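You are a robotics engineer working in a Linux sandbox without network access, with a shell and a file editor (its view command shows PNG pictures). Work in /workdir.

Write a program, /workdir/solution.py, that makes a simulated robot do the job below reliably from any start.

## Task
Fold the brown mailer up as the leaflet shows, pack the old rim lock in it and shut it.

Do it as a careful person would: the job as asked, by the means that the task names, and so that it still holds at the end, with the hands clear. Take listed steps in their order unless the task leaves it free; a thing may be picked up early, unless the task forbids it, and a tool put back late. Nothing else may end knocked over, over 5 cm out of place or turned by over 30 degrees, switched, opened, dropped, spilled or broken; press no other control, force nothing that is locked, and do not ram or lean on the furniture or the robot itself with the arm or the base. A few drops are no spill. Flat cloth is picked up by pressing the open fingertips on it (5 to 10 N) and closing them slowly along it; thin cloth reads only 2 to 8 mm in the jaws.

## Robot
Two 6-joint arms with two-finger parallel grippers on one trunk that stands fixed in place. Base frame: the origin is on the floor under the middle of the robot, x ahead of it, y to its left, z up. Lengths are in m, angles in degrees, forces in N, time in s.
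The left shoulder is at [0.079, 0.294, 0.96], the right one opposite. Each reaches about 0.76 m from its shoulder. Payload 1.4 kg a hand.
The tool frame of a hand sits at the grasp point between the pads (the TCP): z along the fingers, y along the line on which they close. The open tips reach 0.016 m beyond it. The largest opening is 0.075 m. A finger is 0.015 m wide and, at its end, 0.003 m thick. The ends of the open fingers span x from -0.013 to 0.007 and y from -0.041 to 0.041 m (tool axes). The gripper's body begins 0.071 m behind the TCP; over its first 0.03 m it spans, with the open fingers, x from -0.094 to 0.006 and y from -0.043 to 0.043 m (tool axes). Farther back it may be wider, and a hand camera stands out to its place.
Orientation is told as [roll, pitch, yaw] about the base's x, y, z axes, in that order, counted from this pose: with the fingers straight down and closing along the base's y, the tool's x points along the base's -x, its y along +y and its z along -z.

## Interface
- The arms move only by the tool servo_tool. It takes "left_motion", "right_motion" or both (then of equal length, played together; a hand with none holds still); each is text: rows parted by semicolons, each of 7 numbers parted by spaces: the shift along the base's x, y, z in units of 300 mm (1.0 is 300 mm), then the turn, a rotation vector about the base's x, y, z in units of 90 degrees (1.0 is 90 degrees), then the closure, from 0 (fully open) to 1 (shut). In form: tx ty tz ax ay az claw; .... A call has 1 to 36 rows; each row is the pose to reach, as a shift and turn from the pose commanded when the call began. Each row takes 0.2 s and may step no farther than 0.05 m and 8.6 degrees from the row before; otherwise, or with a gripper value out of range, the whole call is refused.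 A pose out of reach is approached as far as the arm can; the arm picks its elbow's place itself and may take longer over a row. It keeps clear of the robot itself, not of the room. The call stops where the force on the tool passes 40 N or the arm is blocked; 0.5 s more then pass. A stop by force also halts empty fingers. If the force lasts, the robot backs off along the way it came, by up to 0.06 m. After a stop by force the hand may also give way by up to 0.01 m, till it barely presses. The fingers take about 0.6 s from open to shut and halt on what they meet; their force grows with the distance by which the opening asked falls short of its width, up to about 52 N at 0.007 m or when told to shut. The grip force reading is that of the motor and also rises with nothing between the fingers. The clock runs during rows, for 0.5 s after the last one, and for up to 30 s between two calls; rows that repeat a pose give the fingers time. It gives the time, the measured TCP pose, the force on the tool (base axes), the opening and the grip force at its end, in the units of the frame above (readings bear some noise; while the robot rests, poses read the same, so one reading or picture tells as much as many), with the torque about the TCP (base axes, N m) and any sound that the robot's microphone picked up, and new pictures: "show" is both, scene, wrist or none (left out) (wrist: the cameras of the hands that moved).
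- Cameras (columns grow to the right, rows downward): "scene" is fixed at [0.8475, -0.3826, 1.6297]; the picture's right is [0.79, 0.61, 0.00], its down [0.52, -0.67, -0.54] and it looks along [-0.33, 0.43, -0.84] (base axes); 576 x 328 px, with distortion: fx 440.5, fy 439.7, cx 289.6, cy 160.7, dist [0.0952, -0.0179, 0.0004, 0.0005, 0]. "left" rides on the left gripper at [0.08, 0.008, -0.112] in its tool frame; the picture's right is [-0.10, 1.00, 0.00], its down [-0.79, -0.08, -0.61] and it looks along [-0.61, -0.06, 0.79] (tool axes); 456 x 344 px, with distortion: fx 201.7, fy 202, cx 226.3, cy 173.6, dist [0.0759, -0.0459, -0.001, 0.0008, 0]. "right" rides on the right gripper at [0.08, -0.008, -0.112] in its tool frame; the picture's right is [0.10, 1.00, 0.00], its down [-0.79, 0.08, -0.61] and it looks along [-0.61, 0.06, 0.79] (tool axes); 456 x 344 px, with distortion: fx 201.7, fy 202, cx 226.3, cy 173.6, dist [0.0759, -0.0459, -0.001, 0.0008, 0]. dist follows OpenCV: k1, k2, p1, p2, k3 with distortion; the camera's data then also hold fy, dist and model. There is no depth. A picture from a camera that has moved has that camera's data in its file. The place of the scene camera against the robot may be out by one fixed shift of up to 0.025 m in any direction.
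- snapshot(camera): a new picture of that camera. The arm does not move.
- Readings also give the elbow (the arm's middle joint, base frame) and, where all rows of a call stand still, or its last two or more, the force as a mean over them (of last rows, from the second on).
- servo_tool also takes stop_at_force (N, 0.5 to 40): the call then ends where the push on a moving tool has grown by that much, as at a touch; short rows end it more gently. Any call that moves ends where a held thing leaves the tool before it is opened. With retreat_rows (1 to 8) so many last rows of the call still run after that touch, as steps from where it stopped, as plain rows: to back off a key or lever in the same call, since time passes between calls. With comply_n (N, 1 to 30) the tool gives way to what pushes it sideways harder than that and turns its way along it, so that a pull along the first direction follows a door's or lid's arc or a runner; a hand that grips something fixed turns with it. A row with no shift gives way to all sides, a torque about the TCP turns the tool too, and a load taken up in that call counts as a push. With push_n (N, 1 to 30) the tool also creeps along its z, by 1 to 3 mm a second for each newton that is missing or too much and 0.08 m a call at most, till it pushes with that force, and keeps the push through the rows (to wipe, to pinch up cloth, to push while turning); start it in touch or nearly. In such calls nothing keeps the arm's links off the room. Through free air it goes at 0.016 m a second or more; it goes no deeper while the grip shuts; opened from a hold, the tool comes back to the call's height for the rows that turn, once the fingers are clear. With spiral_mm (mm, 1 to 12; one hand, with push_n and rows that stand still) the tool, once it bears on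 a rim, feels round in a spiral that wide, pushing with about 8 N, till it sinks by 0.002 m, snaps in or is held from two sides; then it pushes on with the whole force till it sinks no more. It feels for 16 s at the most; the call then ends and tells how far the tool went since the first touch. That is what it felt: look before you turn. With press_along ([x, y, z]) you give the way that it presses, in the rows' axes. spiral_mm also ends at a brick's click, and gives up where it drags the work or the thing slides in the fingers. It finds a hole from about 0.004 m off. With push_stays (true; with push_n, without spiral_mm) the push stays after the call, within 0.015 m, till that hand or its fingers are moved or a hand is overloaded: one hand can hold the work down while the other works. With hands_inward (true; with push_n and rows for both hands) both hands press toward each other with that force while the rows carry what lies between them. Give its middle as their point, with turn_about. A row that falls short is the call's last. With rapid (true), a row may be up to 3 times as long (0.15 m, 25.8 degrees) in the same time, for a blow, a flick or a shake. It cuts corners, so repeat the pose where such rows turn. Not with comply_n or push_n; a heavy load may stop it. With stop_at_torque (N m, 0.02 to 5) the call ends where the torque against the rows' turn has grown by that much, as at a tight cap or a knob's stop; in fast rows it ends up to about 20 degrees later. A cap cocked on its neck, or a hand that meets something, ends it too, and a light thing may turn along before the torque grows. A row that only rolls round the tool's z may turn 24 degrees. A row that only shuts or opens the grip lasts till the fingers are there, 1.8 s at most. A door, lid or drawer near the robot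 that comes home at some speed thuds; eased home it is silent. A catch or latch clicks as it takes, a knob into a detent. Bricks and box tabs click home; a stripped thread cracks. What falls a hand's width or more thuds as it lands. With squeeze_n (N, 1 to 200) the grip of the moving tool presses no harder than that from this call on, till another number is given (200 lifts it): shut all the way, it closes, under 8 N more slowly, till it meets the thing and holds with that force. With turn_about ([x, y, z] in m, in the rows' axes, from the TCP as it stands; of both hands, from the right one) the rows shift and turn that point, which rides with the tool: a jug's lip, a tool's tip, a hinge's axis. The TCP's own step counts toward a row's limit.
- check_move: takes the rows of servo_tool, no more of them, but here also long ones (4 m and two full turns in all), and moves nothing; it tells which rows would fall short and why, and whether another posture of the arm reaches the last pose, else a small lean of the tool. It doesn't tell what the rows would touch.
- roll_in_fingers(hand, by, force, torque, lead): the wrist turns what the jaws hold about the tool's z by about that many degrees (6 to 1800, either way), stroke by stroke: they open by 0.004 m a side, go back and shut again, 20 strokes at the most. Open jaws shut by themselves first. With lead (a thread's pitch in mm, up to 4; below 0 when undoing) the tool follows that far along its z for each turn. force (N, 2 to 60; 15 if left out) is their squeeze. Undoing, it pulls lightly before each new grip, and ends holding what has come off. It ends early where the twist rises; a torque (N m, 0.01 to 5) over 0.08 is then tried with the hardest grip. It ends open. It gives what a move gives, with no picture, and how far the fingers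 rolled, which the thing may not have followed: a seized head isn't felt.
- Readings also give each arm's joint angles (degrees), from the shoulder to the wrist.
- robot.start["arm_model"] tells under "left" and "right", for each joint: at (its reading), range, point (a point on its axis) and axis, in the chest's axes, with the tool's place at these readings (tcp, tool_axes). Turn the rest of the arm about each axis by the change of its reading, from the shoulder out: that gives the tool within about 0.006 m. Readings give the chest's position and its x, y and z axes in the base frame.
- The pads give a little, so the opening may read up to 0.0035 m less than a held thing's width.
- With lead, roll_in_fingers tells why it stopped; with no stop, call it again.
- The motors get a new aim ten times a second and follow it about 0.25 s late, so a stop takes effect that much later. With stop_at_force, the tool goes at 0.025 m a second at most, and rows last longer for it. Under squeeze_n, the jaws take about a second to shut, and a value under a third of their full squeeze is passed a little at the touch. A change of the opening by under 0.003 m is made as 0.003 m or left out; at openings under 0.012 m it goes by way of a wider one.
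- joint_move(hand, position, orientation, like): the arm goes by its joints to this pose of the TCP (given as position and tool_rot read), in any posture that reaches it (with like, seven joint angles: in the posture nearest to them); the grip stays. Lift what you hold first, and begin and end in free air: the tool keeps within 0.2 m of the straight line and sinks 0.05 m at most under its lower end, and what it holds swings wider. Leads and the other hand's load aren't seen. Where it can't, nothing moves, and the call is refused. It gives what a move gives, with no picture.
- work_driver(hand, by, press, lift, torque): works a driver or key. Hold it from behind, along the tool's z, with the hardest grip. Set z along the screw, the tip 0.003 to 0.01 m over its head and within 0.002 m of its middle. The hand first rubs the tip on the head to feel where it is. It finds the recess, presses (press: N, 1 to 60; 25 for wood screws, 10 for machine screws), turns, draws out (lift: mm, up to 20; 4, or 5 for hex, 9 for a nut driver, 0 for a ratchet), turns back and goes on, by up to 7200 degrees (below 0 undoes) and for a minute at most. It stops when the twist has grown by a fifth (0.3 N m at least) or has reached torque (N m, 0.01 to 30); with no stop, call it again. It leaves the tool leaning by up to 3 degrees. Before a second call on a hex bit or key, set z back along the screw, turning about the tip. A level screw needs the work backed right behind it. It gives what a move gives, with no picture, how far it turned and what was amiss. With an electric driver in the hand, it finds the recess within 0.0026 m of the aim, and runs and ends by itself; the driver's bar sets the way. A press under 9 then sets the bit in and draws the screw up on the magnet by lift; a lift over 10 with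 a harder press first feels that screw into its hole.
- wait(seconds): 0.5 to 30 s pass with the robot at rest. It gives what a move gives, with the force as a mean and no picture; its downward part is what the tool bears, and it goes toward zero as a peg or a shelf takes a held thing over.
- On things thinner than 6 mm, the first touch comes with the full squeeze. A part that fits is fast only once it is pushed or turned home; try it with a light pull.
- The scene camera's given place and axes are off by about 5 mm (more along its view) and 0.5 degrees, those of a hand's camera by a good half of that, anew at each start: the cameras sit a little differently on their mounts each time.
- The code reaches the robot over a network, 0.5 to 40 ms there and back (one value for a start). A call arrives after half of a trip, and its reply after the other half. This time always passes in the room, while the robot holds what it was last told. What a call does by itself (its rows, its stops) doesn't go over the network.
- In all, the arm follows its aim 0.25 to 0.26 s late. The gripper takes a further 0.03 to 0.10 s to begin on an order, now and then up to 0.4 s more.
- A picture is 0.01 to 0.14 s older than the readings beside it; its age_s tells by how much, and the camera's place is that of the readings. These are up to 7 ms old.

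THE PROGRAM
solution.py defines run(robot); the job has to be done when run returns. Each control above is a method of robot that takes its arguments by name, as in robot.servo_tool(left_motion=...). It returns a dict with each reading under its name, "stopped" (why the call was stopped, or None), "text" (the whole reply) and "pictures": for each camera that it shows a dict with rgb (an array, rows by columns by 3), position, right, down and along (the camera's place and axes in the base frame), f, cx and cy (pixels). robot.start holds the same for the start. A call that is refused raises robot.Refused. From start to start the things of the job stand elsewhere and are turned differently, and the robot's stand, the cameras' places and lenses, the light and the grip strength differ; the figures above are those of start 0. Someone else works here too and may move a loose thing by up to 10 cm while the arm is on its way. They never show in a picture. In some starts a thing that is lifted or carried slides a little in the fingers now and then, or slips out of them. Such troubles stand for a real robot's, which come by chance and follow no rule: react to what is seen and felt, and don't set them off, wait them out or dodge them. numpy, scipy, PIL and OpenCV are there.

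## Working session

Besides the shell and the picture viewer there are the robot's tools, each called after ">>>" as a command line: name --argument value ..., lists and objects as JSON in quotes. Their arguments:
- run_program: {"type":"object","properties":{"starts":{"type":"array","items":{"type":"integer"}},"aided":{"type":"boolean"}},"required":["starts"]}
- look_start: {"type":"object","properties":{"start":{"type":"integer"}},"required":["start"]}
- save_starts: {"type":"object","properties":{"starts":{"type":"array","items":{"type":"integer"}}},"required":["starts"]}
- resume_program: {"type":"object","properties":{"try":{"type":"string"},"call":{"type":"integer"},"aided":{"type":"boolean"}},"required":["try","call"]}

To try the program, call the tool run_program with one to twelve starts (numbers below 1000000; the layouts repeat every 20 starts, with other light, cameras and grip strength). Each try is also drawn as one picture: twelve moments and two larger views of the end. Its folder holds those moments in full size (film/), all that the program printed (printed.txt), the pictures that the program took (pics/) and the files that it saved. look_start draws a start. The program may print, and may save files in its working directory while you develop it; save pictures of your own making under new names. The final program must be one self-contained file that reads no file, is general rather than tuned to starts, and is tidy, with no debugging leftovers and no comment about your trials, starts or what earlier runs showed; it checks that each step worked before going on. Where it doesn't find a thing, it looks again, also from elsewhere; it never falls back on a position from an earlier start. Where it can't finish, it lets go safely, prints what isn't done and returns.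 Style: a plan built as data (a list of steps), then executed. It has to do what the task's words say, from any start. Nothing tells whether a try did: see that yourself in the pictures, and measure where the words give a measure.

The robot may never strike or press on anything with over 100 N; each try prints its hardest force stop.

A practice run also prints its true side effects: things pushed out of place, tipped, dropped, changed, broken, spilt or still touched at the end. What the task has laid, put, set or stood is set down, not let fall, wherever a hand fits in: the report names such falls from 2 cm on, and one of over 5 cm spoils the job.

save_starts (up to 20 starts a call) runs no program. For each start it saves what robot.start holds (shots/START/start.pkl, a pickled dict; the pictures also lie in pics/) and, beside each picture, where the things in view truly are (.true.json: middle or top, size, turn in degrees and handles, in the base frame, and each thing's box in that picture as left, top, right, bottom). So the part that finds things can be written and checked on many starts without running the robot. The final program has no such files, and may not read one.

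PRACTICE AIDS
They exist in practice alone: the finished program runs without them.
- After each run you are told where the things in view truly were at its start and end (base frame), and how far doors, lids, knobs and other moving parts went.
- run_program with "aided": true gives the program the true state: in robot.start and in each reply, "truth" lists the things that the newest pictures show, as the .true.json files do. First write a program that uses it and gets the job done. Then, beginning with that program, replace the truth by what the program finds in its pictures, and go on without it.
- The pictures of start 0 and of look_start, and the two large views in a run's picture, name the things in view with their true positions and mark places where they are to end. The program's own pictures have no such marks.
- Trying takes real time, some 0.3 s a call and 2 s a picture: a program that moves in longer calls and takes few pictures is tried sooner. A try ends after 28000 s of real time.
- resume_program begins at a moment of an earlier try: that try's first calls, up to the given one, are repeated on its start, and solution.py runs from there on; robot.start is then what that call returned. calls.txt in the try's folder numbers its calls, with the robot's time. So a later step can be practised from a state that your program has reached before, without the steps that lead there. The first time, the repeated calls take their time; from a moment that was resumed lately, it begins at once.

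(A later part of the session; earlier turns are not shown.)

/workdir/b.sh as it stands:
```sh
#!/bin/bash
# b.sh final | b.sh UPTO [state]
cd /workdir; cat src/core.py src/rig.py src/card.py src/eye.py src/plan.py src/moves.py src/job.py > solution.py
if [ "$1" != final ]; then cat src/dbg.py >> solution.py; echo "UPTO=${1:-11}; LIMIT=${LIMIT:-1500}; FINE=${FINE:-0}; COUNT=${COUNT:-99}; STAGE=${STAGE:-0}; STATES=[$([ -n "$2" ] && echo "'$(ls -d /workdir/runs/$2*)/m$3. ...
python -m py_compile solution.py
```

```bash
cd /workdir && sed -n 330,640p src/job.py
```

```text
    # choosing where to work

    def lock_reach(self, poses):
        return np.max([self.planner(lock=False).margins(arm, LOCK_GRASPS, poses) for arm in SIDE], (0, 1))

    def lock_goal(self):
        """The nearest place where a hand can take the lock, if possible by a way that is clear of the mailer."""
        pose, (c, s) = self.lock.pose, cs(np.arange(0, 360, 15))
        shifts = np.concatenate([far * np.column_stack([c, s, 0 * c]) for far in np.arange(0.04, 0.3, 0.03)])
        spots = np.insert(np.linspace(pose, pose + shifts, 5)[1:, :, :2], 2, TABLE, -1)
        clear = np.clip(1000 * cKDTree(self.mailer.cloud()).query(spots)[0].min(0) - 75, -5, 0)
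        score = np.minimum(self.lock_reach(pose + shifts), 35) + np.minimum(self.planner().inside(spots).min(0) - 70, 0)
        return pose + shifts[np.argmax(score + clear - 100 * np.linalg.norm(shifts, axis=1))]

    def station(self, steps):
        """Slides the mailer till a step of the first stage is within reach. Gives it, its arm and its options."""
        first = [step for step in steps if step.stage == steps[0].stage]
        for carries in range(10):
            rank, step = max(((step.rank(self, self.mailer.pose[None])[0], step) for step in first), key=lambda pair: pair[0][0])
            if rank[1] >= min(ENOUGH, 14 - 2 * carries):
                side, i, j = rank[2:].astype(int)
                return step, list(SIDE)[side], step.work[i], step.hold[j] if step.hold else None
            self.carry(*self.trip(steps))
        raise Trouble('no place to work within reach')

    def trip(self, steps):
        """The first leg of a trip to where the first of the steps, and many of the next, are within reach."""
        if not self.packed:
            self.spot_lock(self.eyes.views(), self.lock.pose, NEARBY)
        planner, step, flat = self.planner(), steps[0], steps[0].stage <= 2
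        grasps = SLIDES if flat else HIGH_TOWS if self.packed else TOWS
        poses, cost, first_leg = planner.trips(self.mailer.pose, step.shape, grasps, 90 if flat else 180)
        some = np.flatnonzero(np.isfinite(cost))
        ranks = step.rank(self, poses[some])
        score = 2 * ranks[:, 0] - cost[some] - 3 * planner.toll(poses[some], step.shape)
        going = reached = ranks[:, 1] > ENOUGH
        if not reached.any() and self.crowded is None and not self.packed:
            self.crowded = True
            raise Trouble('the lock may be in the way')
        if not (ranks[:, 1] > -5).any():
            raise Trouble('no place to work within reach')
        for before, later in zip(steps, steps[1:7]):
            going = reached if later.stage > before.stage else going
            within = going.copy()
            if going.any():
                within[going] = later.rank(self, poses[some[going]])[:, 1] > ENOUGH + 5
            score, reached = score + 12 * within, reached & within
        index, goal = some[score.argmax()], poses[some[score.argmax()]]
        if ranks[score.argmax(), 1] < ENOUGH + 6:
            near = goal + lattice(*[(-500 * size, 500 * size) for size in STEPS], count=5)
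            goal = near[np.argmax(2 * step.rank(self, near)[:, 0] - 3 * planner.toll(near, step.shape))]
        return first_leg(index, goal)

    # the steps

    def stroke(self, arm, ways, hold):
        """Runs through the waypoints while the holding hand leans against their push, unless that would bend the front wall."""
        firm, share = hold.ways[-1], np.array([0.6, 0.6, 0]) * ('front' not in hold.keeps)
        return self.do({arm: ways, OTHER[arm]: [firm.but(push=firm.push - share * way.push) for way in ways]}, step=15)

    def fold(self, step, arm, work, hold):
        self.take(OTHER[arm], hold)
        self.approach(arm, work.ways[0])
        self.do({arm: work.ways[1]}, step=20)
        deeper = 6 * (step in self.doubted)
        miss = self.stroke(arm, [way.by(*deeper * unit(way.push)) if way.stay else way for way in work.ways[2:]], hold)
        if miss > 22 + deeper:
            raise Trouble('the card did not give way')
        self.played[step] += 1
        self.doubted.discard(step)
        self.finish(step, arm, hold)
        astray = max(abs(self.mailer[name] - angle) for name, angle in step.leaves.items())
        if self.played[step] == 1 and any(way.stay for way in work.ways) and (miss > 7 or astray > 20):
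            self.doubted.add(step)

    def finish(self, step, arm, hold=None, watch=True):
        """Takes the hands away, and sees how the creases have come to rest."""
        self.mailer.bend({name: angle for name, angle in step.leaves.items() if name not in self.sprung})
        self.perch(arm)
        if hold:
            self.release({OTHER[arm]: hold})
        self.mailer.bend(step.leaves)
        self.look(step.leaves if watch else ())

    def roll(self, step, arm, work, hold):
        """Tips the mailer to get under a side flap, rolls the wall over, and presses it home."""
        other, firm, side = OTHER[arm], hold.ways[-1], np.sign(work.ways[0].at[0])
        self.take(other, hold)
        self.approach(arm, work.ways[0])
        ways = second_roll(work.ways, side) if self.played[step] else work.ways
        self.played[step] += 1
        self.do({other: tipped(firm, side)})
        self.do({arm: ways[1:3]}, step=20)
        self.do({other: [tipped(firm, side, 2), firm]}, step=8)
        self.stroke(arm, ways[3:-1], hold)
        clicks, astride = self.arms.clicks, work.ways[-1].by(0, 0, 4)
        self.do({arm: astride})
        for squeeze in (6, 9, 12):
            if self.arms.grip(arm, 0) < 5.5:
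                raise Trouble('the side wall is not between the fingers')
            wall, low = self.arms.where(arm).at[:2], astride.by(0, 0, -18).but(push=(0, 0, -3 - 1.2 * squeeze))
            self.do({arm: astride.but(push=0.8 * low.push)}, dwell=3, squeeze_n=squeeze)
            self.do({arm: low}, step=3, dwell=3)
            self.do({arm: [low.slack().but(gap=14), astride.but(gap=18, insist=2)]}, dwell=2, squeeze_n=200)
            if self.arms.clicks > clicks:
                break
        top = astride.on(self.frame[arm]).but(at=(*wall - 3 * unit(wall - 1000 * self.frame[arm][:2]), 51))
        self.arms.track({arm: [top.but(gap=25, insist=2).by(0, 0, 18)]}, dwell=3)
        if self.arms.clicks > clicks:
            self.arms.go({arm: top.by(0, 0, 15)}, dwell=3)
            self.arms.go({arm: [top, top.but(push=(0, 0, -10))]}, step=5, dwell=3)
            self.arms.go({arm: top})
        self.arms.go({arm: top.by(0, 0, 40)})
        self.finish(step, arm, hold, watch=self.arms.clicks == clicks)

    def lift_lock(self, arm, grasp, then):
        self.reach_lock(arm, grasp.ways, then)
        self.do({arm: grasp.ways}, step=20)
        if abs(self.arms.grip(arm, 0) - 1000 * LOCK_SIZE[1]) > 6:
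            raise Trouble('the fingers missed the lock')
        self.do({arm: loaded(grasp.ways[0])}, step=20, laden=True)

    def lower_lock(self, arm, put, pose):
        self.frame[arm] = pose
        self.do({arm: loaded(put.ways[0]).but(insist=3)}, laden=True)
        self.do({arm: [*map(loaded, put.ways[1:]), put.ways[-1].but(gap=0)]}, step=10, laden=True)
        if self.arms.where(arm).at[2] > 22 or self.arms.width(arm) < 45:
            raise Trouble('the lock did not come down where it should')
        self.arms.grip(arm, put.ways[-1].gap)
        self.do({arm: put.ways[0]}, step=20)
        self.lock.pose = pose

    def set_aside(self):
        """Puts the lock down far from where it lies and from the mailer."""
        self.find_lock()
        poses = self.lock.pose + lattice((-240, 240), (-240, 240), (-60000, 60000), count=13)
        poses = poses[bare(self.eyes.views(), poses)]
        arm, grasp, pose = self.planner(lock=False).aside(LOCK_GRASPS, self.lock.pose, poses, self.mailer.cloud())
        if arm:
            self.lift_lock(arm, grasp, [way.on(pose) for way in grasp.ways])
            self.travel(arm, loaded(grasp.ways[0]).on(pose), laden=True)
            self.lower_lock(arm, grasp, pose)
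            self.find_lock()
            self.perch(arm)
        self.crowded = False

    def pack(self, step, arm, put, grasp):
        """Lifts the lock by its sides and sets it down on the floor of the tray."""
        self.lift_lock(arm, grasp, [way.on(self.mailer.pose) for way in put.ways])
        self.travel(arm, loaded(put.ways[0]).on(self.mailer.pose), laden=True)
        self.look()
        self.lower_lock(arm, put, self.mailer.pose)
        self.check_lock()
        self.perch(arm)
        views = self.look()
        if self.packed:
            self.lock.pose = search(views, 'bright', self.lock, self.mailer.pose, (0.035, 0.008, 8), FINELY, None,
                                    self.screens())[0]
            if abs(self.lock_place()[0]) > 9:
                self.shift_lock(arm, put, -self.lock_place()[0])

    def shift_lock(self, arm, put, shift):
        """Moves the lock along the tray, out from under where a wing comes down."""
        here, there = ([way.by(sign * shift / 2, 0, 0) for way in put.ways] for sign in (-1, 1))
        self.approach(arm, here[0])
        self.do({arm: here}, step=15)
        if abs(self.arms.grip(arm, 0) - 1000 * LOCK_SIZE[1]) > 6:
            raise Trouble('the fingers missed the lock')
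        self.do({arm: [loaded(way).by(0, 0, 10) for way in (here[-1], there[-1])]}, step=8)
        self.do({arm: there[-1].but(gap=0)}, step=8)
        self.arms.grip(arm, there[-1].gap)
        self.do({arm: there[0]}, step=20)
        self.perch(arm)
        self.look()

    def lock_place(self):
        """Where the lock lies along and across the tray."""
        return (spin(2, -self.mailer.pose[2]) @ (self.lock.state[:3] - self.mailer.state[:3]))[:2]

    def in_tray(self):
        return (np.abs(self.lock_place()) < (45, 30)).all()

    def check_lock(self):
        """Sees whether the lock lies in the tray where it was set down, or else where it is."""
        views = self.eyes.views()
        if not self.in_tray() or max(cover(views, 'iron', self.lock, self.screens()), default=0) < 0.4:
            self.find_lock()
        self.packed = self.in_tray()

    def reach_lock(self, arm, ways, then=()):
        """Goes to the first waypoint over the lock, and takes the lock's pose from there as this hand's frame."""
        before = self.lock.pose
        self.make_way(arm, [way.on(before) for way in ways] + list(then))
        self.travel(arm, lifted(ways[0], 30).on(before))
        views = self.eyes.views()
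        if not self.spot_lock(views, before, NEARBY) or moved(before, self.lock.pose, 25):
            raise Trouble('the lock has moved')
        own = [views[CAMERAS.index(arm)]]
        self.frame[arm] = self.lock.pose = search(own, 'bright', self.lock, self.lock.pose, CLOSE, FINELY)[0]

    def fetch(self, step, arm, work, _):
        """Drags the lock a little nearer with a fingertip."""
        leg = LEG * unit(self.lock_goal() - self.lock.pose)
        self.reach_lock(arm, work.ways)
        self.do({arm: work.ways}, step=10, lead=0.07)
        self.drag({arm: work.ways[-1]}, [self.lock.pose + leg], LOCK_WEIGHT)
        self.lock.pose = self.lock.pose + leg
        self.release({arm: work})

    def kink(self, step, arm, work, _):
        """Folds the tuck flap, taking it where it stands if an earlier try has left it bent."""
        lid, tuck = (self.mailer['lid'], self.mailer['tuck']) if self.mailer['lid'] + self.mailer['tuck'] > 15 else (0, 0)
        start = [way.about(on_lid(0, 0, 0, 0), (min(tuck, 70 - lid), 0, 0)).about((0, BACK, 49.5), (lid, 0, 0))
                 for way in work.ways[:2]]
        self.make_way(arm, [way.on(self.mailer.pose) for way in start + work.ways])
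        self.approach(arm, start[0])
        self.do({arm: start[1]}, step=15)
        if not 0.8 < self.arms.grip(arm, 0) < 7:
            raise Trouble('the fingers missed the tuck flap')
        self.do({arm: work.ways[3:-2]}, step=10)
        self.arms.grip(arm, work.ways[-2].gap)
        self.do({arm: work.ways[-1]}, step=15)
        self.finish(step, arm)

    def shut(self, step, arm, work, _):
        """Leads the lid home, and checks on the way that it follows."""
        self.make_way(arm, [way.on(self.mailer.pose) for way in work.ways])
        self.approach(arm, work.ways[0])
        for way in work.ways[1:-5]:
            if self.do({arm: way}, step=12) > 10:
                raise Trouble('the lid did not follow')
        for way in work.ways[-5:]:
            self.do({arm: way}, step=12, dwell=2)
        self.finish(step, arm)

    def press(self, step, arm, work, _):
        """Presses on the lid, and feels whether it lies level with the walls."""
        self.take(arm, work)
        self.home = self.arms.where(arm).at[2] < work.ways[-1].at[2] + 8
        self.release({arm: work})

    # the plan

    def pending(self, plan):
        return [step for step in plan if not step.is_done(self)]

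    def work_off(self, plan):
        """Does the first step that is not done, again and again, till none is left or one keeps failing."""
        tries = collections.Counter()
        while steps := self.pending(plan):
            tries[steps[0], len(steps)] += 1
            if tries[steps[0], len(steps)] > (9 if isinstance(steps[0], Fetch) else 5):
                return
            try:
                self.attempt(plan, steps, tries[steps[0], len(steps)] > 1)
            except Trouble as trouble:
                print(f'{steps[0].name}: {trouble}')
                self.let_go()

    def attempt(self, plan, steps, again):
        """Does one step, after a new look if it is a second try or the lock's turn."""
        if not steps[0].work:
            return steps[0].play(self)
        if again:
            self.look([name for step in steps if step.stage == steps[0].stage for name in step.leaves], spans=(0.2, 0.2, 80))
        if not steps[0].leaves:
            self.check_lock()
        if steps := self.pending(plan):
            self.stage = max(self.stage, steps[0].stage)
            step, arm, work, hold = self.station(steps)
            self.dislike[work] += 4 * bool(step.leaves)
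            step.play(self, step, arm, work, hold)


SLIDES, TOWS, HIGH_TOWS = slides(), tows(15, FRONT - 5), tows(31, FRONT)
NUDGES = [pin(Way((0, 0, 20), hand(toward + camera, lean, toward)), 10, lean / 20) for toward in range(0, 360, 30)
          for camera, lean in ((180, 20), (90, 20), (270, 20), (180, 40), (90, 40), (270, 40), (90, 55), (270, 55))]
SWAYS = list(itertools.product((15, 5, 25, 35, 45), FLIPS))
LOCK_GRASPS = [lock_grasp(flip, sway) for sway, flip in SWAYS]

PLAN = [
    Survey(0, 'find the mailer, the lock and the leaflet', Job.survey),
    Clear(0, 'set the lock aside if it is in the way', Job.set_aside),
    Step(1, 'break the back crease', Job.fold, WHOLE, break_back_crease((40, -40)), press((30, -30), 64, 8, 270, (20, 0, 40)),
          7, {'back': 15, 'base': 0}),
    Step(2, 'raise the front wall', Job.fold, WHOLE, raise_front_wall((40, -40)), press((30, -30), 16, 18, 270, (20, 0, 40)),
         45, {'front': 64, 'base': 8}, slack=15),
    Step(3, 'raise the back wall', Job.fold, WHOLE, back_wall((30, -30)), press((30, -30, 65, -65), -18, 14, 90, (35, 44)),
         65, {'back': 89, 'base': 0, 'lid': -21, 'left back ear': -42, 'right back ear': -42}),
    *(Step(4, f'fold the {half} {end} ear in', Job.fold, WALLED, ear(side), front_grips(side),
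           60, {f'{half} {end} ear': 90})
      for end, ear in (('back', back_ear), ('front', front_ear)) for half, side in HALVES.items()),
    *(Step(5, f'roll the {half} side wall over', Job.roll, WALLED, side_wall(side), tipping_grips(side),
           72, dict.fromkeys((f'{half} outer', f'{half} top', f'{half} inner', 'front', 'back'), 90))
      for half, side in HALVES.items()),
    Fetch(6, 'bring the lock within reach', Job.fetch, TRAY, NUDGES),
    Pack(7, 'pack the lock', Job.pack, TRAY, [lock_grasp(flip, sway, (0, 3, 3), 64) for sway, flip in SWAYS], LOCK_GRASPS),
    *(Step(8, f'fold the {half} wing in', Job.fold, TRAY, wing(side), lid_pinch((-25 * side, -45 * side)),
           72, {f'{half} wing': 91, 'lid': -9})
      for half, side in HALVES.items()),
    Kink(9, 'fold the tuck flap', Job.kink, TRAY, kink_tuck(), shut_lid(), 54, {'tuck': 65, 'lid': -16}),
    Shut(10, 'shut the lid', Job.shut, TRAY, shut_lid(), leaves={'lid': 91, 'tuck': 88}),
    Press(11, 'press the lid home', Job.press, TRAY, fingertip(0, -28, 51), leaves={'lid': 91}),
]


def run(robot):
    job = Job(robot)
    job.work_off(PLAN)
    undone = [step.name for step in job.pending(PLAN)]
    print('Not done: ' + ', '.join(undone) if undone else 'The lock is packed and the mailer is shut.')
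```

```bash
cd /workdir && FINE=0 LIMIT=2600 ./b.sh 11 && cat o.sh
```

```text
# short log of a run: o.sh NNN
for d in runs/$1*; do echo "== $d"; grep -v "^MARK\|^   lock .* True\|^ \[\[\|^survey\|^   look\|lock at" $d/out.txt | cut -c1-${2:-150} | sed 's/the commanded pose is now the measured one//; s/^ > //; s/^ carried/c/; s/ opt / /; s/^ *//; s/heard: //; s/fold the //; s/ in:/:/; s/roll the //; s/raise the //; s/ side wall over/ wall/; s/break the back //' | tr '\n' ';' | sed 's/;/; /g'; echo; done
```

>>> run_program --starts '[72,114,202,206]' --aided true

```text
start 72: the program ran to its end; ended at 1315 s after 855 calls; force stops 0; side effects: none; picture: runs/098_start72/film.png
truly, at the start (base frame, m): brown mailer middle [0.264, 0.129, 0.741], turned -11.0 degrees; old rim lock middle [0.513, -0.032, 0.75], turned -102.0 degrees; brown mailer inside top [0.264, 0.133, 0.743], turned -11.0 degrees; brown mailer lid middle [0.29, 0.272, 0.741], turned to -0.0 degrees (shut 90.0, open 0.0); brown mailer back wall middle [0.277, 0.202, 0.741], turned to -0.0 degrees (shut 90.0, open 0.0); brown mailer right lid wing middle [0.383, 0.256, 0.741], turned to 0.0 degrees (shut 90.0, open 0.0); brown mailer tuck flap middle [0.303, 0.339, 0.741], turned to -0.0 degrees (shut 90.0, open 0.0); brown mailer right back ear middle [0.381, 0.181, 0.741], turned to 0.0 degrees (shut 90.0, open 0.0); brown mailer left lid wing middle [0.198, 0.291, 0.741], turned to 0.0 degrees (shut 90.0, open 0.0); brown mailer left back ear middle [0.173, 0.22, 0.741], turned to 0.0 degrees (shut 90.0, open 0.0); brown mailer right outer wall middle [0.374, 0.109, 0.741], turned to -0.0 degrees (shut 90.0, open 0.0); mailer leaflet middle [0.506, 0.391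, 0.873], turned -33.0 degrees; brown mailer right wall top middle [0.401, 0.104, 0.741], turned to 0.0 degrees (shut 90.0, open 0.0); brown mailer left outer wall middle [0.153, 0.15, 0.741], turned to -0.0 degrees (shut 90.0, open 0.0); brown mailer right inner wall middle [0.427, 0.099, 0.741], turned to 0.0 degrees (shut 90.0, open 0.0); brown mailer left wall top middle [0.126, 0.155, 0.741], turned to -0.0 degrees (shut 90.0, open 0.0)
truly, at the end (base frame, m): brown mailer middle [0.345, 0.014, 0.741], turned -120.0 degrees; brown mailer inside top [0.349, 0.012, 0.743], turned -120.0 degrees; brown mailer right wall top middle [0.303, -0.06, 0.789], turned to 89.6 degrees (shut 90.0, open 0.0); brown mailer right outer wall middle [0.302, -0.063, 0.766], turned to 89.4 degrees (shut 90.0, open 0.0); brown mailer right lid wing middle [0.308, -0.054, 0.77], turned to 89.0 degrees (shut 90.0, open 0.0); brown mailer lid middle [0.346, 0.013, 0.787], turned to 91.5 degrees (shut 90.0, open 0.0); brown mailer front wall middle [0.302, 0.038, 0.765], turned to 89.2 degrees (shut 90.0, open 0.0); brown mailer tuck flap middle [0.305, 0.037, 0.764], turned to 87.9 degrees (shut 90.0, open 0.0); brown mailer left wall top middle [0.388, 0.088, 0.789], turned to 89.7 degrees (shut 90.0, open 0.0); brown mailer back wall middle [0.388, -0.011, 0.766], turned to 91.3 degrees (shut 90.0, open 0.0); brown mailer left inner wall middle [0.386, 0.084, 0.766], turned to 89.4 degrees (shut 90.0, open 0.0); brown mailer left outer wall middle [0.389, 0.091, 0.766], turned to 89.4 degrees (shut 90.0, open 0.0)
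truly, parts that move: brown mailer lid turns from 90 (shut) to 0 (open) degrees: -0 at the start, -42.1 to 91.5 on the way, 91.5 at the end; brown mailer back wall turns from 90 (shut) to 0 (open) degrees: -0 at the start, -0 to 160.6 on the way, 91.3 at the end; brown mailer right lid wing turns from 90 (shut) to 0 (open) degrees: 0 at the start, -4.2 to 151.3 on the way, 89 at the end; brown mailer tuck flap turns from 90 (shut) to 0 (open) degrees: -0 at the start, -0 to 118.5 on the way, 87.9 at the end; brown mailer right back ear turns from 90 (shut) to 0 (open) degrees: 0 at the start, -78.2 to 151.2 on the way, 89.4 at the end; brown mailer left lid wing turns from 90 (shut) to 0 (open) degrees: 0 at the start, -1 to 157.9 on the way, 93.7 at the end; brown mailer left back ear turns from 90 (shut) to 0 (open) degrees: 0 at the start, -78.2 to 166.4 on the way, 89.4 at the end; brown mailer right outer wall turns from 90 (shut) to 0 (open) degrees: -0 at the start, -0 to 90.5 on the way, 89.4 at the end
break the back crease: the lock may be in the way

start 114: the program ran to its end; ended at 1333 s after 840 calls; force stops 0; side effects: none; picture: runs/098_start114/film.png
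truly, at the start (base frame, m): brown mailer middle [0.35, 0.228, 0.741], turned -24.0 degrees; old rim lock middle [0.609, -0.003, 0.75], turned -24.0 degrees; brown mailer inside top [0.351, 0.232, 0.743], turned -24.0 degrees; brown mailer left outer wall middle [0.247, 0.274, 0.741], turned to -0.0 degrees (shut 90.0, open 0.0); brown mailer left back ear middle [0.282, 0.338, 0.741], turned to 0.0 degrees (shut 90.0, open 0.0); brown mailer left wall top middle [0.222, 0.286, 0.741], turned to -0.0 degrees (shut 90.0, open 0.0); brown mailer left inner wall middle [0.198, 0.296, 0.741], turned to 0.0 degrees (shut 90.0, open 0.0); brown mailer left front ear middle [0.223, 0.206, 0.741], turned to -0.0 degrees (shut 90.0, open 0.0); brown mailer back wall middle [0.38, 0.296, 0.741], turned to -0.0 degrees (shut 90.0, open 0.0); brown mailer front wall middle [0.32, 0.162, 0.741], turned to 0.0 degrees (shut 90.0, open 0.0); brown mailer left lid wing middle [0.324, 0.4, 0.741], turned to 0.0 degrees (shut 90.0, open 0.0); brown mailer lid middle [0.409, 0.361, 0.741], turned to -0.0 degrees (shut 90.0, open 0.0); brown mailer right outer wall middle [0.452, 0.182, 0.741], turned to -0.0 degrees (shut 90.0, open 0.0); brown mailer right back ear middle [0.476, 0.251, 0.741], turned to 0.0 degrees (shut 90.0, open 0.0); brown mailer right front ear middle [0.417, 0.119, 0.741], turned to -0.0 degrees (shut 90.0, open 0.0); brown mailer tuck flap middle [0.437, 0.423, 0.741], turned to -0.0 degrees (shut 90.0, open 0.0)
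truly, at the end (base frame, m): brown mailer inside top [0.362, 0.171, 0.743], turned -16.0 degrees; brown mailer left wall top middle [0.279, 0.191, 0.789], turned to 93.0 degrees (shut 90.0, open 0.0); brown mailer lid middle [0.361, 0.168, 0.787], turned to 91.5 degrees (shut 90.0, open 0.0); brown mailer back wall middle [0.374, 0.214, 0.766], turned to 91.3 degrees (shut 90.0, open 0.0); brown mailer left lid wing middle [0.289, 0.189, 0.77], turned to 96.7 degrees (shut 90.0, open 0.0); brown mailer left inner wall middle [0.283, 0.19, 0.766], turned to 86.2 degrees (shut 90.0, open 0.0); brown mailer left outer wall middle [0.276, 0.192, 0.766], turned to 89.4 degrees (shut 90.0, open 0.0); brown mailer right wall top middle [0.443, 0.143, 0.79], turned to 85.4 degrees (shut 90.0, open 0.0); brown mailer front wall middle [0.347, 0.119, 0.765], turned to 89.2 degrees (shut 90.0, open 0.0); brown mailer right lid wing middle [0.435, 0.146, 0.77], turned to 88.7 degrees (shut 90.0, open 0.0); brown mailer right inner wall middle [0.439, 0.144, 0.767], turned to 93.8 degrees (shut 90.0, open 0.0); brown mailer right outer wall middle [0.446, 0.142, 0.766], turned to 89.4 degrees (shut 90.0, open 0.0); mailer leaflet middle [0.554, 0.511, 0.873], turned -60.0 degrees
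truly, parts that move: brown mailer left outer wall turns from 90 (shut) to 0 (open) degrees: -0 at the start, -2.7 to 90.5 on the way, 89.4 at the end; brown mailer left back ear turns from 90 (shut) to 0 (open) degrees: 0 at the start, -78.2 to 160 on the way, 89.4 at the end; brown mailer left wall top turns from 90 (shut) to 0 (open) degrees: -0 at the start, -3.7 to 96.8 on the way, 93 at the end; brown mailer left inner wall turns from 90 (shut) to 0 (open) degrees: 0 at the start, -1.2 to 112.3 on the way, 86.2 at the end; brown mailer left front ear turns from 90 (shut) to 0 (open) degrees: -0 at the start, -0 to 156.1 on the way, 89.4 at the end; brown mailer back wall turns from 90 (shut) to 0 (open) degrees: -0 at the start, -0 to 160.5 on the way, 91.3 at the end; brown mailer front wall turns from 90 (shut) to 0 (open) degrees: 0 at the start, 0 to 109.6 on the way, 89.2 at the end; brown mailer left lid wing turns from 90 (shut) to 0 (open) degrees: 0 at the start, -4.1 to 163.1 on the way, 96.7 at the end

start 202: the program ran to its end; ended at 1032 s after 686 calls; force stops 0; side effects: none; picture: runs/098_start202/film.png
truly, at the start (base frame, m): brown mailer middle [0.259, 0.288, 0.741], turned -19.0 degrees; old rim lock middle [0.532, 0.282, 0.75], turned 160.0 degrees; brown mailer inside top [0.261, 0.291, 0.743], turned -19.0 degrees; brown mailer lid middle [0.308, 0.425, 0.741], turned to -0.0 degrees (shut 90.0, open 0.0); brown mailer back wall middle [0.284, 0.357, 0.741], turned to -0.0 degrees (shut 90.0, open 0.0); brown mailer left lid wing middle [0.219, 0.457, 0.741], turned to 0.0 degrees (shut 90.0, open 0.0); brown mailer right lid wing middle [0.397, 0.394, 0.741], turned to 0.0 degrees (shut 90.0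, open 0.0); brown mailer tuck flap middle [0.331, 0.489, 0.741], turned to -0.0 degrees (shut 90.0, open 0.0); brown mailer left back ear middle [0.183, 0.391, 0.741], turned to 0.0 degrees (shut 90.0, open 0.0); brown mailer right back ear middle [0.383, 0.32, 0.741], turned to 0.0 degrees (shut 90.0, open 0.0); brown mailer left outer wall middle [0.153, 0.325, 0.741], turned to -0.0 degrees (shut 90.0, open 0.0); brown mailer right outer wall middle [0.365, 0.25, 0.741], turned to -0.0 degrees (shut 90.0, open 0.0); mailer leaflet middle [0.258, 0.642, 0.873], turned -6.0 degrees; brown mailer left wall top middle [0.127, 0.334, 0.741], turned to -0.0 degrees (shut 90.0, open 0.0); brown mailer right wall top middle [0.391, 0.241, 0.741], turned to 0.0 degrees (shut 90.0, open 0.0); brown mailer right front ear middle [0.335, 0.184, 0.741], turned to -0.0 degrees (shut 90.0, open 0.0)
truly, at the end (base frame, m): brown mailer inside top [0.35, 0.239, 0.743], turned -8.0 degrees; brown mailer left wall top middle [0.265, 0.246, 0.789], turned to 94.1 degrees (shut 90.0, open 0.0); brown mailer lid middle [0.349, 0.235, 0.787], turned to 91.5 degrees (shut 90.0, open 0.0); brown mailer back wall middle [0.356, 0.283, 0.766], turned to 91.3 degrees (shut 90.0, open 0.0); brown mailer left lid wing middle [0.273, 0.246, 0.77], turned to 88.6 degrees (shut 90.0, open 0.0); brown mailer left inner wall middle [0.269, 0.246, 0.766], turned to 85.1 degrees (shut 90.0, open 0.0); brown mailer left outer wall middle [0.262, 0.247, 0.766], turned to 89.4 degrees (shut 90.0, open 0.0); brown mailer right wall top middle [0.434, 0.223, 0.789], turned to 92.5 degrees (shut 90.0, open 0.0); brown mailer front wall middle [0.343, 0.185, 0.765], turned to 89.2 degrees (shut 90.0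, open 0.0); brown mailer right inner wall middle [0.43, 0.224, 0.766], turned to 86.6 degrees (shut 90.0, open 0.0); brown mailer right outer wall middle [0.437, 0.223, 0.766], turned to 89.4 degrees (shut 90.0, open 0.0); mailer leaflet middle [0.258, 0.642, 0.873], turned -6.0 degrees
truly, parts that move: brown mailer lid turns from 90 (shut) to 0 (open) degrees: -0 at the start, -42.4 to 91.5 on the way, 91.5 at the end; brown mailer back wall turns from 90 (shut) to 0 (open) degrees: -0 at the start, -0 to 161 on the way, 91.3 at the end; brown mailer left lid wing turns from 90 (shut) to 0 (open) degrees: 0 at the start, -0.1 to 149.5 on the way, 88.6 at the end; brown mailer right lid wing turns from 90 (shut) to 0 (open) degrees: 0 at the start, 0 to 150.4 on the way, 88.6 at the end; brown mailer tuck flap turns from 90 (shut) to 0 (open) degrees: -0 at the start, -0 to 115.2 on the way, 87.9 at the end; brown mailer left back ear turns from 90 (shut) to 0 (open) degrees: 0 at the start, -78.9 to 154 on the way, 89.4 at the end; brown mailer right back ear turns from 90 (shut) to 0 (open) degrees: 0 at the start, -78.9 to 147 on the way, 89.4 at the end; brown mailer left outer wall turns from 90 (shut) to 0 (open) degrees: -0 at the start, -0 to 90 on the way, 89.4 at the end

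start 206: the program ran to its end; ended at 1005 s after 661 calls; force stops 0; side effects: none; picture: runs/098_start206/film.png
truly, at the start (base frame, m): brown mailer middle [0.44, 0.062, 0.741], turned -20.0 degrees; old rim lock middle [0.625, -0.109, 0.75], turned -138.0 degrees; brown mailer inside top [0.441, 0.065, 0.743], turned -20.0 degrees; brown mailer left back ear middle [0.365, 0.165, 0.741], turned to 0.0 degrees (shut 90.0, open 0.0); brown mailer left lid wing middle [0.401, 0.231, 0.741], turned to 0.0 degrees (shut 90.0, open 0.0); brown mailer left wall top middle [0.308, 0.109, 0.741], turned to -0.0 degrees (shut 90.0, open 0.0); brown mailer left outer wall middle [0.334, 0.1, 0.741], turned to -0.0 degrees (shut 90.0, open 0.0); brown mailer left inner wall middle [0.283, 0.118, 0.741], turned to 0.0 degrees (shut 90.0, open 0.0); brown mailer back wall middle [0.465, 0.131, 0.741], turned to -0.0 degrees (shut 90.0, open 0.0); brown mailer left front ear middle [0.315, 0.03, 0.741], turned to -0.0 degrees (shut 90.0, open 0.0); brown mailer front wall middle [0.415, -0.007, 0.741], turned to 0.0 degrees (shut 90.0, open 0.0); brown mailer lid middle [0.489, 0.198, 0.741], turned to -0.0 degrees (shut 90.0, open 0.0); brown mailer tuck flap middle [0.513, 0.262, 0.741], turned to -0.0 degrees (shut 90.0, open 0.0); brown mailer right front ear middle [0.515, -0.042, 0.741], turned to -0.0 degrees (shut 90.0, open 0.0); brown mailer right lid wing middle [0.578, 0.167, 0.741], turned to 0.0 degrees (shut 90.0, open 0.0); brown mailer right back ear middle [0.564, 0.093, 0.741], turned to 0.0 degrees (shut 90.0, open 0.0)
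truly, at the end (base frame, m): brown mailer inside top [0.459, 0.079, 0.743], turned 147.0 degrees; brown mailer right wall top middle [0.389, 0.129, 0.79], turned to 86.6 degrees (shut 90.0, open 0.0); brown mailer right lid wing middle [0.396, 0.124, 0.77], turned to 88.6 degrees (shut 90.0, open 0.0); brown mailer right inner wall middle [0.392, 0.127, 0.767], turned to 92.5 degrees (shut 90.0, open 0.0); brown mailer right outer wall middle [0.387, 0.131, 0.766], turned to 89.4 degrees (shut 90.0, open 0.0); brown mailer lid middle [0.461, 0.082, 0.787], turned to 91.3 degrees (shut 90.0, open 0.0); brown mailer front wall middle [0.488, 0.124, 0.765], turned to 89.1 degrees (shut 90.0, open 0.0); brown mailer tuck flap middle [0.486, 0.122, 0.764], turned to 88.1 degrees (shut 90.0, open 0.0); brown mailer back wall middle [0.434, 0.041, 0.766], turned to 91.5 degrees (shut 90.0, open 0.0); brown mailer left wall top middle [0.532, 0.036, 0.789], turned to 91.8 degrees (shut 90.0, open 0.0); brown mailer left lid wing middle [0.525, 0.04, 0.77], turned to 88.6 degrees (shut 90.0, open 0.0); brown mailer left inner wall middle [0.529, 0.038, 0.766], turned to 87.3 degrees (shut 90.0, open 0.0); brown mailer left outer wall middle [0.535, 0.034, 0.766], turned to 89.4 degrees (shut 90.0, open 0.0); mailer leaflet middle [0.564, 0.433, 0.873], turned -35.0 degrees
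truly, parts that move: brown mailer left back ear turns from 90 (shut) to 0 (open) degrees: 0 at the start, -78.9 to 149.9 on the way, 89.4 at the end; brown mailer left lid wing turns from 90 (shut) to 0 (open) degrees: 0 at the start, -4.2 to 148 on the way, 88.6 at the end; brown mailer left wall top turns from 90 (shut) to 0 (open) degrees: -0 at the start, -0 to 98.4 on the way, 91.8 at the end; brown mailer left outer wall turns from 90 (shut) to 0 (open) degrees: -0 at the start, -3.7 to 90 on the way, 89.4 at the end; brown mailer left inner wall turns from 90 (shut) to 0 (open) degrees: 0 at the start, 0 to 111.2 on the way, 87.3 at the end; brown mailer back wall turns from 90 (shut) to 0 (open) degrees: -0 at the start, -0 to 161 on the way, 91.5 at the end; brown mailer left front ear turns from 90 (shut) to 0 (open) degrees: -0 at the start, -0 to 160.1 on the way, 89.4 at the end; brown mailer front wall turns from 90 (shut) to 0 (open) degrees: 0 at the start, 0 to 114.7 on the way, 89.1 at the end
fold the left back ear in: the card did not give way
```

```bash
cd /workdir && bash o.sh 098 110
```

```text
== runs/098_start114
c left(0 160 3)+right(120 0 3) 4 to(327 172 -34) miss(0 -6 -3); c left(0 160 3)+right(120 0 3) 2 to(330 161 -18) miss(-4 11 -2); c left(0 160 3)+right(120 0 3) 2 to(327 165 -38) miss(3 -11 -1); c left(0 160 3)+right(120 0 3) 2 to(331 147 -21) miss(-2 12 -2); c left(0 160 3)+right(120 0 3) 4 to(330 85 -7) miss(-3 17 -7); c left(0 0 3) 1 to(328 78 -14) miss(-1 2 1); crease: right m16 23/3; front wall: right m15 23/3; back wall: left m25 6/26; c left(25 -54 15) 9 to(426 83 -91) miss(-4 -4 1); left back ear: left m25 3/4; right back ear: right m25 5/0; left back ear: left m18 5/4; right front ear: right m9 6/9; c left(25 -54 15) 4 to(434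 147 -90) miss(-4 0 0); left front ear: left m25 0/12; left wall: left m24 0/13; 556 click; right wall: right m25 1/10; 591 stopped in row 2 (right hand): the held thing left the tool;  the commanded pose is now the; 600 click; c right(-25 -54 15) 6 to(317 173 -104) miss(-8 -1 0); pack the lock: left m25 8/8; seat (10 1 12)0; left wing: left m20 5/4; seat (11 -4 12)2; right wing: right m13 2/0; c right(25 -50 31) 8 to(363 173 -16) miss(-2 -3 0); tuck flap: left m25 1/0; seat (11 -7 12)2; shut the lid: left m25 0/None; press the lid home: left m25 8/None; END t1333 real2208 [] lw97; 
== runs/098_start202
c left(0 160 3)+right(0 0 3) 7 to(309 191 -8) miss(-8 6 -2); c left(0 0 3) 2 to(326 169 -10) miss(1 2 1); crease: right m25 0/3; front wall: right m25 0/3; back wall: left m25 6/14; c left(45 -54 15) 6 to(326 226 -66) miss(1 -1 1); right front ear: right m15 4/11; right back ear: right m13 3/11; c right(25 -54 15) 2 to(328 225 -98) miss(4 4 -1); left back ear: left m25 3/5; c right(25 -54 15) 1 to(333 227 -113) miss(4 5 0); left front ear: left m24 6/5; c right(25 -54 15) 6 to(412 206 -84) miss(-2 7 0); right wall: right m19 0/10; 424 click; left wall: left m11 4/5; 464 click; c left(25 -54 15) 14 to(348 234 82) miss(0 1 0); pack the lock: left m25 2/2; seat (-3 2 12)179; left wing: right m24 0/2; seat (-4 1 12)179; right wing: left m14 4/7; c left(25 -50 31) 6 to(350 231 -9) miss(-1 -1 0); tuck flap: left m25 0/0; seat (-3 2 12)179; shut the lid: left m25 0/None; press the lid home: left m25 8/None; END t1032 real1767 [] ; 
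== runs/098_start206
c left(0 0 3) 4 to(389 9 -20) miss(2 0 -2); crease: right m24 23/3; front wall: right m24 23/3; back wall: left m25 18/0; c left(25 -54 15) 8 to(440 32 -97) miss(-2 -2 0); left front ear: left m25 1/4; left back ear: left m25 3/4; TROUBLE 254 the card did not give way; right back ear: right m25 3/0; left back ear: left m25 5/4; right front ear: right m20 6/9; right wall: right m25 4/10; 400 click; left wall: left m23 4/8; 435 click; pack the lock: right m25 7/6; seat (6 0 12)0; c left(45 -50 31) 16 to(462 80 89) miss(3 1 0); left wing: right m25 0/3; seat (6 -1 12)0; right wing: left m25 0/1; c left(25 -50 31) 4 to(465 78 148) miss(-6 2 -1); tuck flap: left m25 5/0; seat (6 -1 12)0; shut the lid: left m25 5/None; press the lid home: left m25 0/None; END t1005 real1705 [] ; 
== runs/098_start72
c left(0 160 3)+right(120 0 3) 3 to(288 108 -22) miss(3 -1 -1); c left(0 160 3)+right(120 0 3) 3 to(291 69 -37) miss(0 -11 -3); TROUBLE 89 the lock may be in the way; c left(0 160 3)+right(120 0 3) 6 to(329 -42 -40) miss(9 -7 -1); lock 156 False cov0.00 (3 3 0); c left(0 0 3) 2 to(339 -100 -41) miss(1 0 1); crease: right m25 3/3; front wall: right m25 3/3; back wall: left m18 12/26; back wall: left m16 18/26; c right(-25 -54 15) 11 to(431 -30 -92) miss(-1 4 0); left back ear: left m25 3/4; left back ear: left m25 5/4; right back ear: right m24 5/0; left front ear: left m10 6/12; c left(25 -54 15) 3 to(436 11 -93) miss(-3 0 0); right front ear: right m24 6/17; right wall: right m25 1/10; 601 click; left wall: left m23 4/13; 635 click; pack the lock: right m25 7/6; seat (8 1 12)-2; right wing: right m14 3/7; seat (7 -5 12)-2; c left(25 -50 31) 5 to(353 9 -121) miss(-5 3 0); left wing: left m25 3/9; tuck flap: right m23 5/0; seat (7 -5 12)-2; shut the lid: right m24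 7/None; press the lid home: left m25 0/None; END t1315 real2202 [] ; 
```

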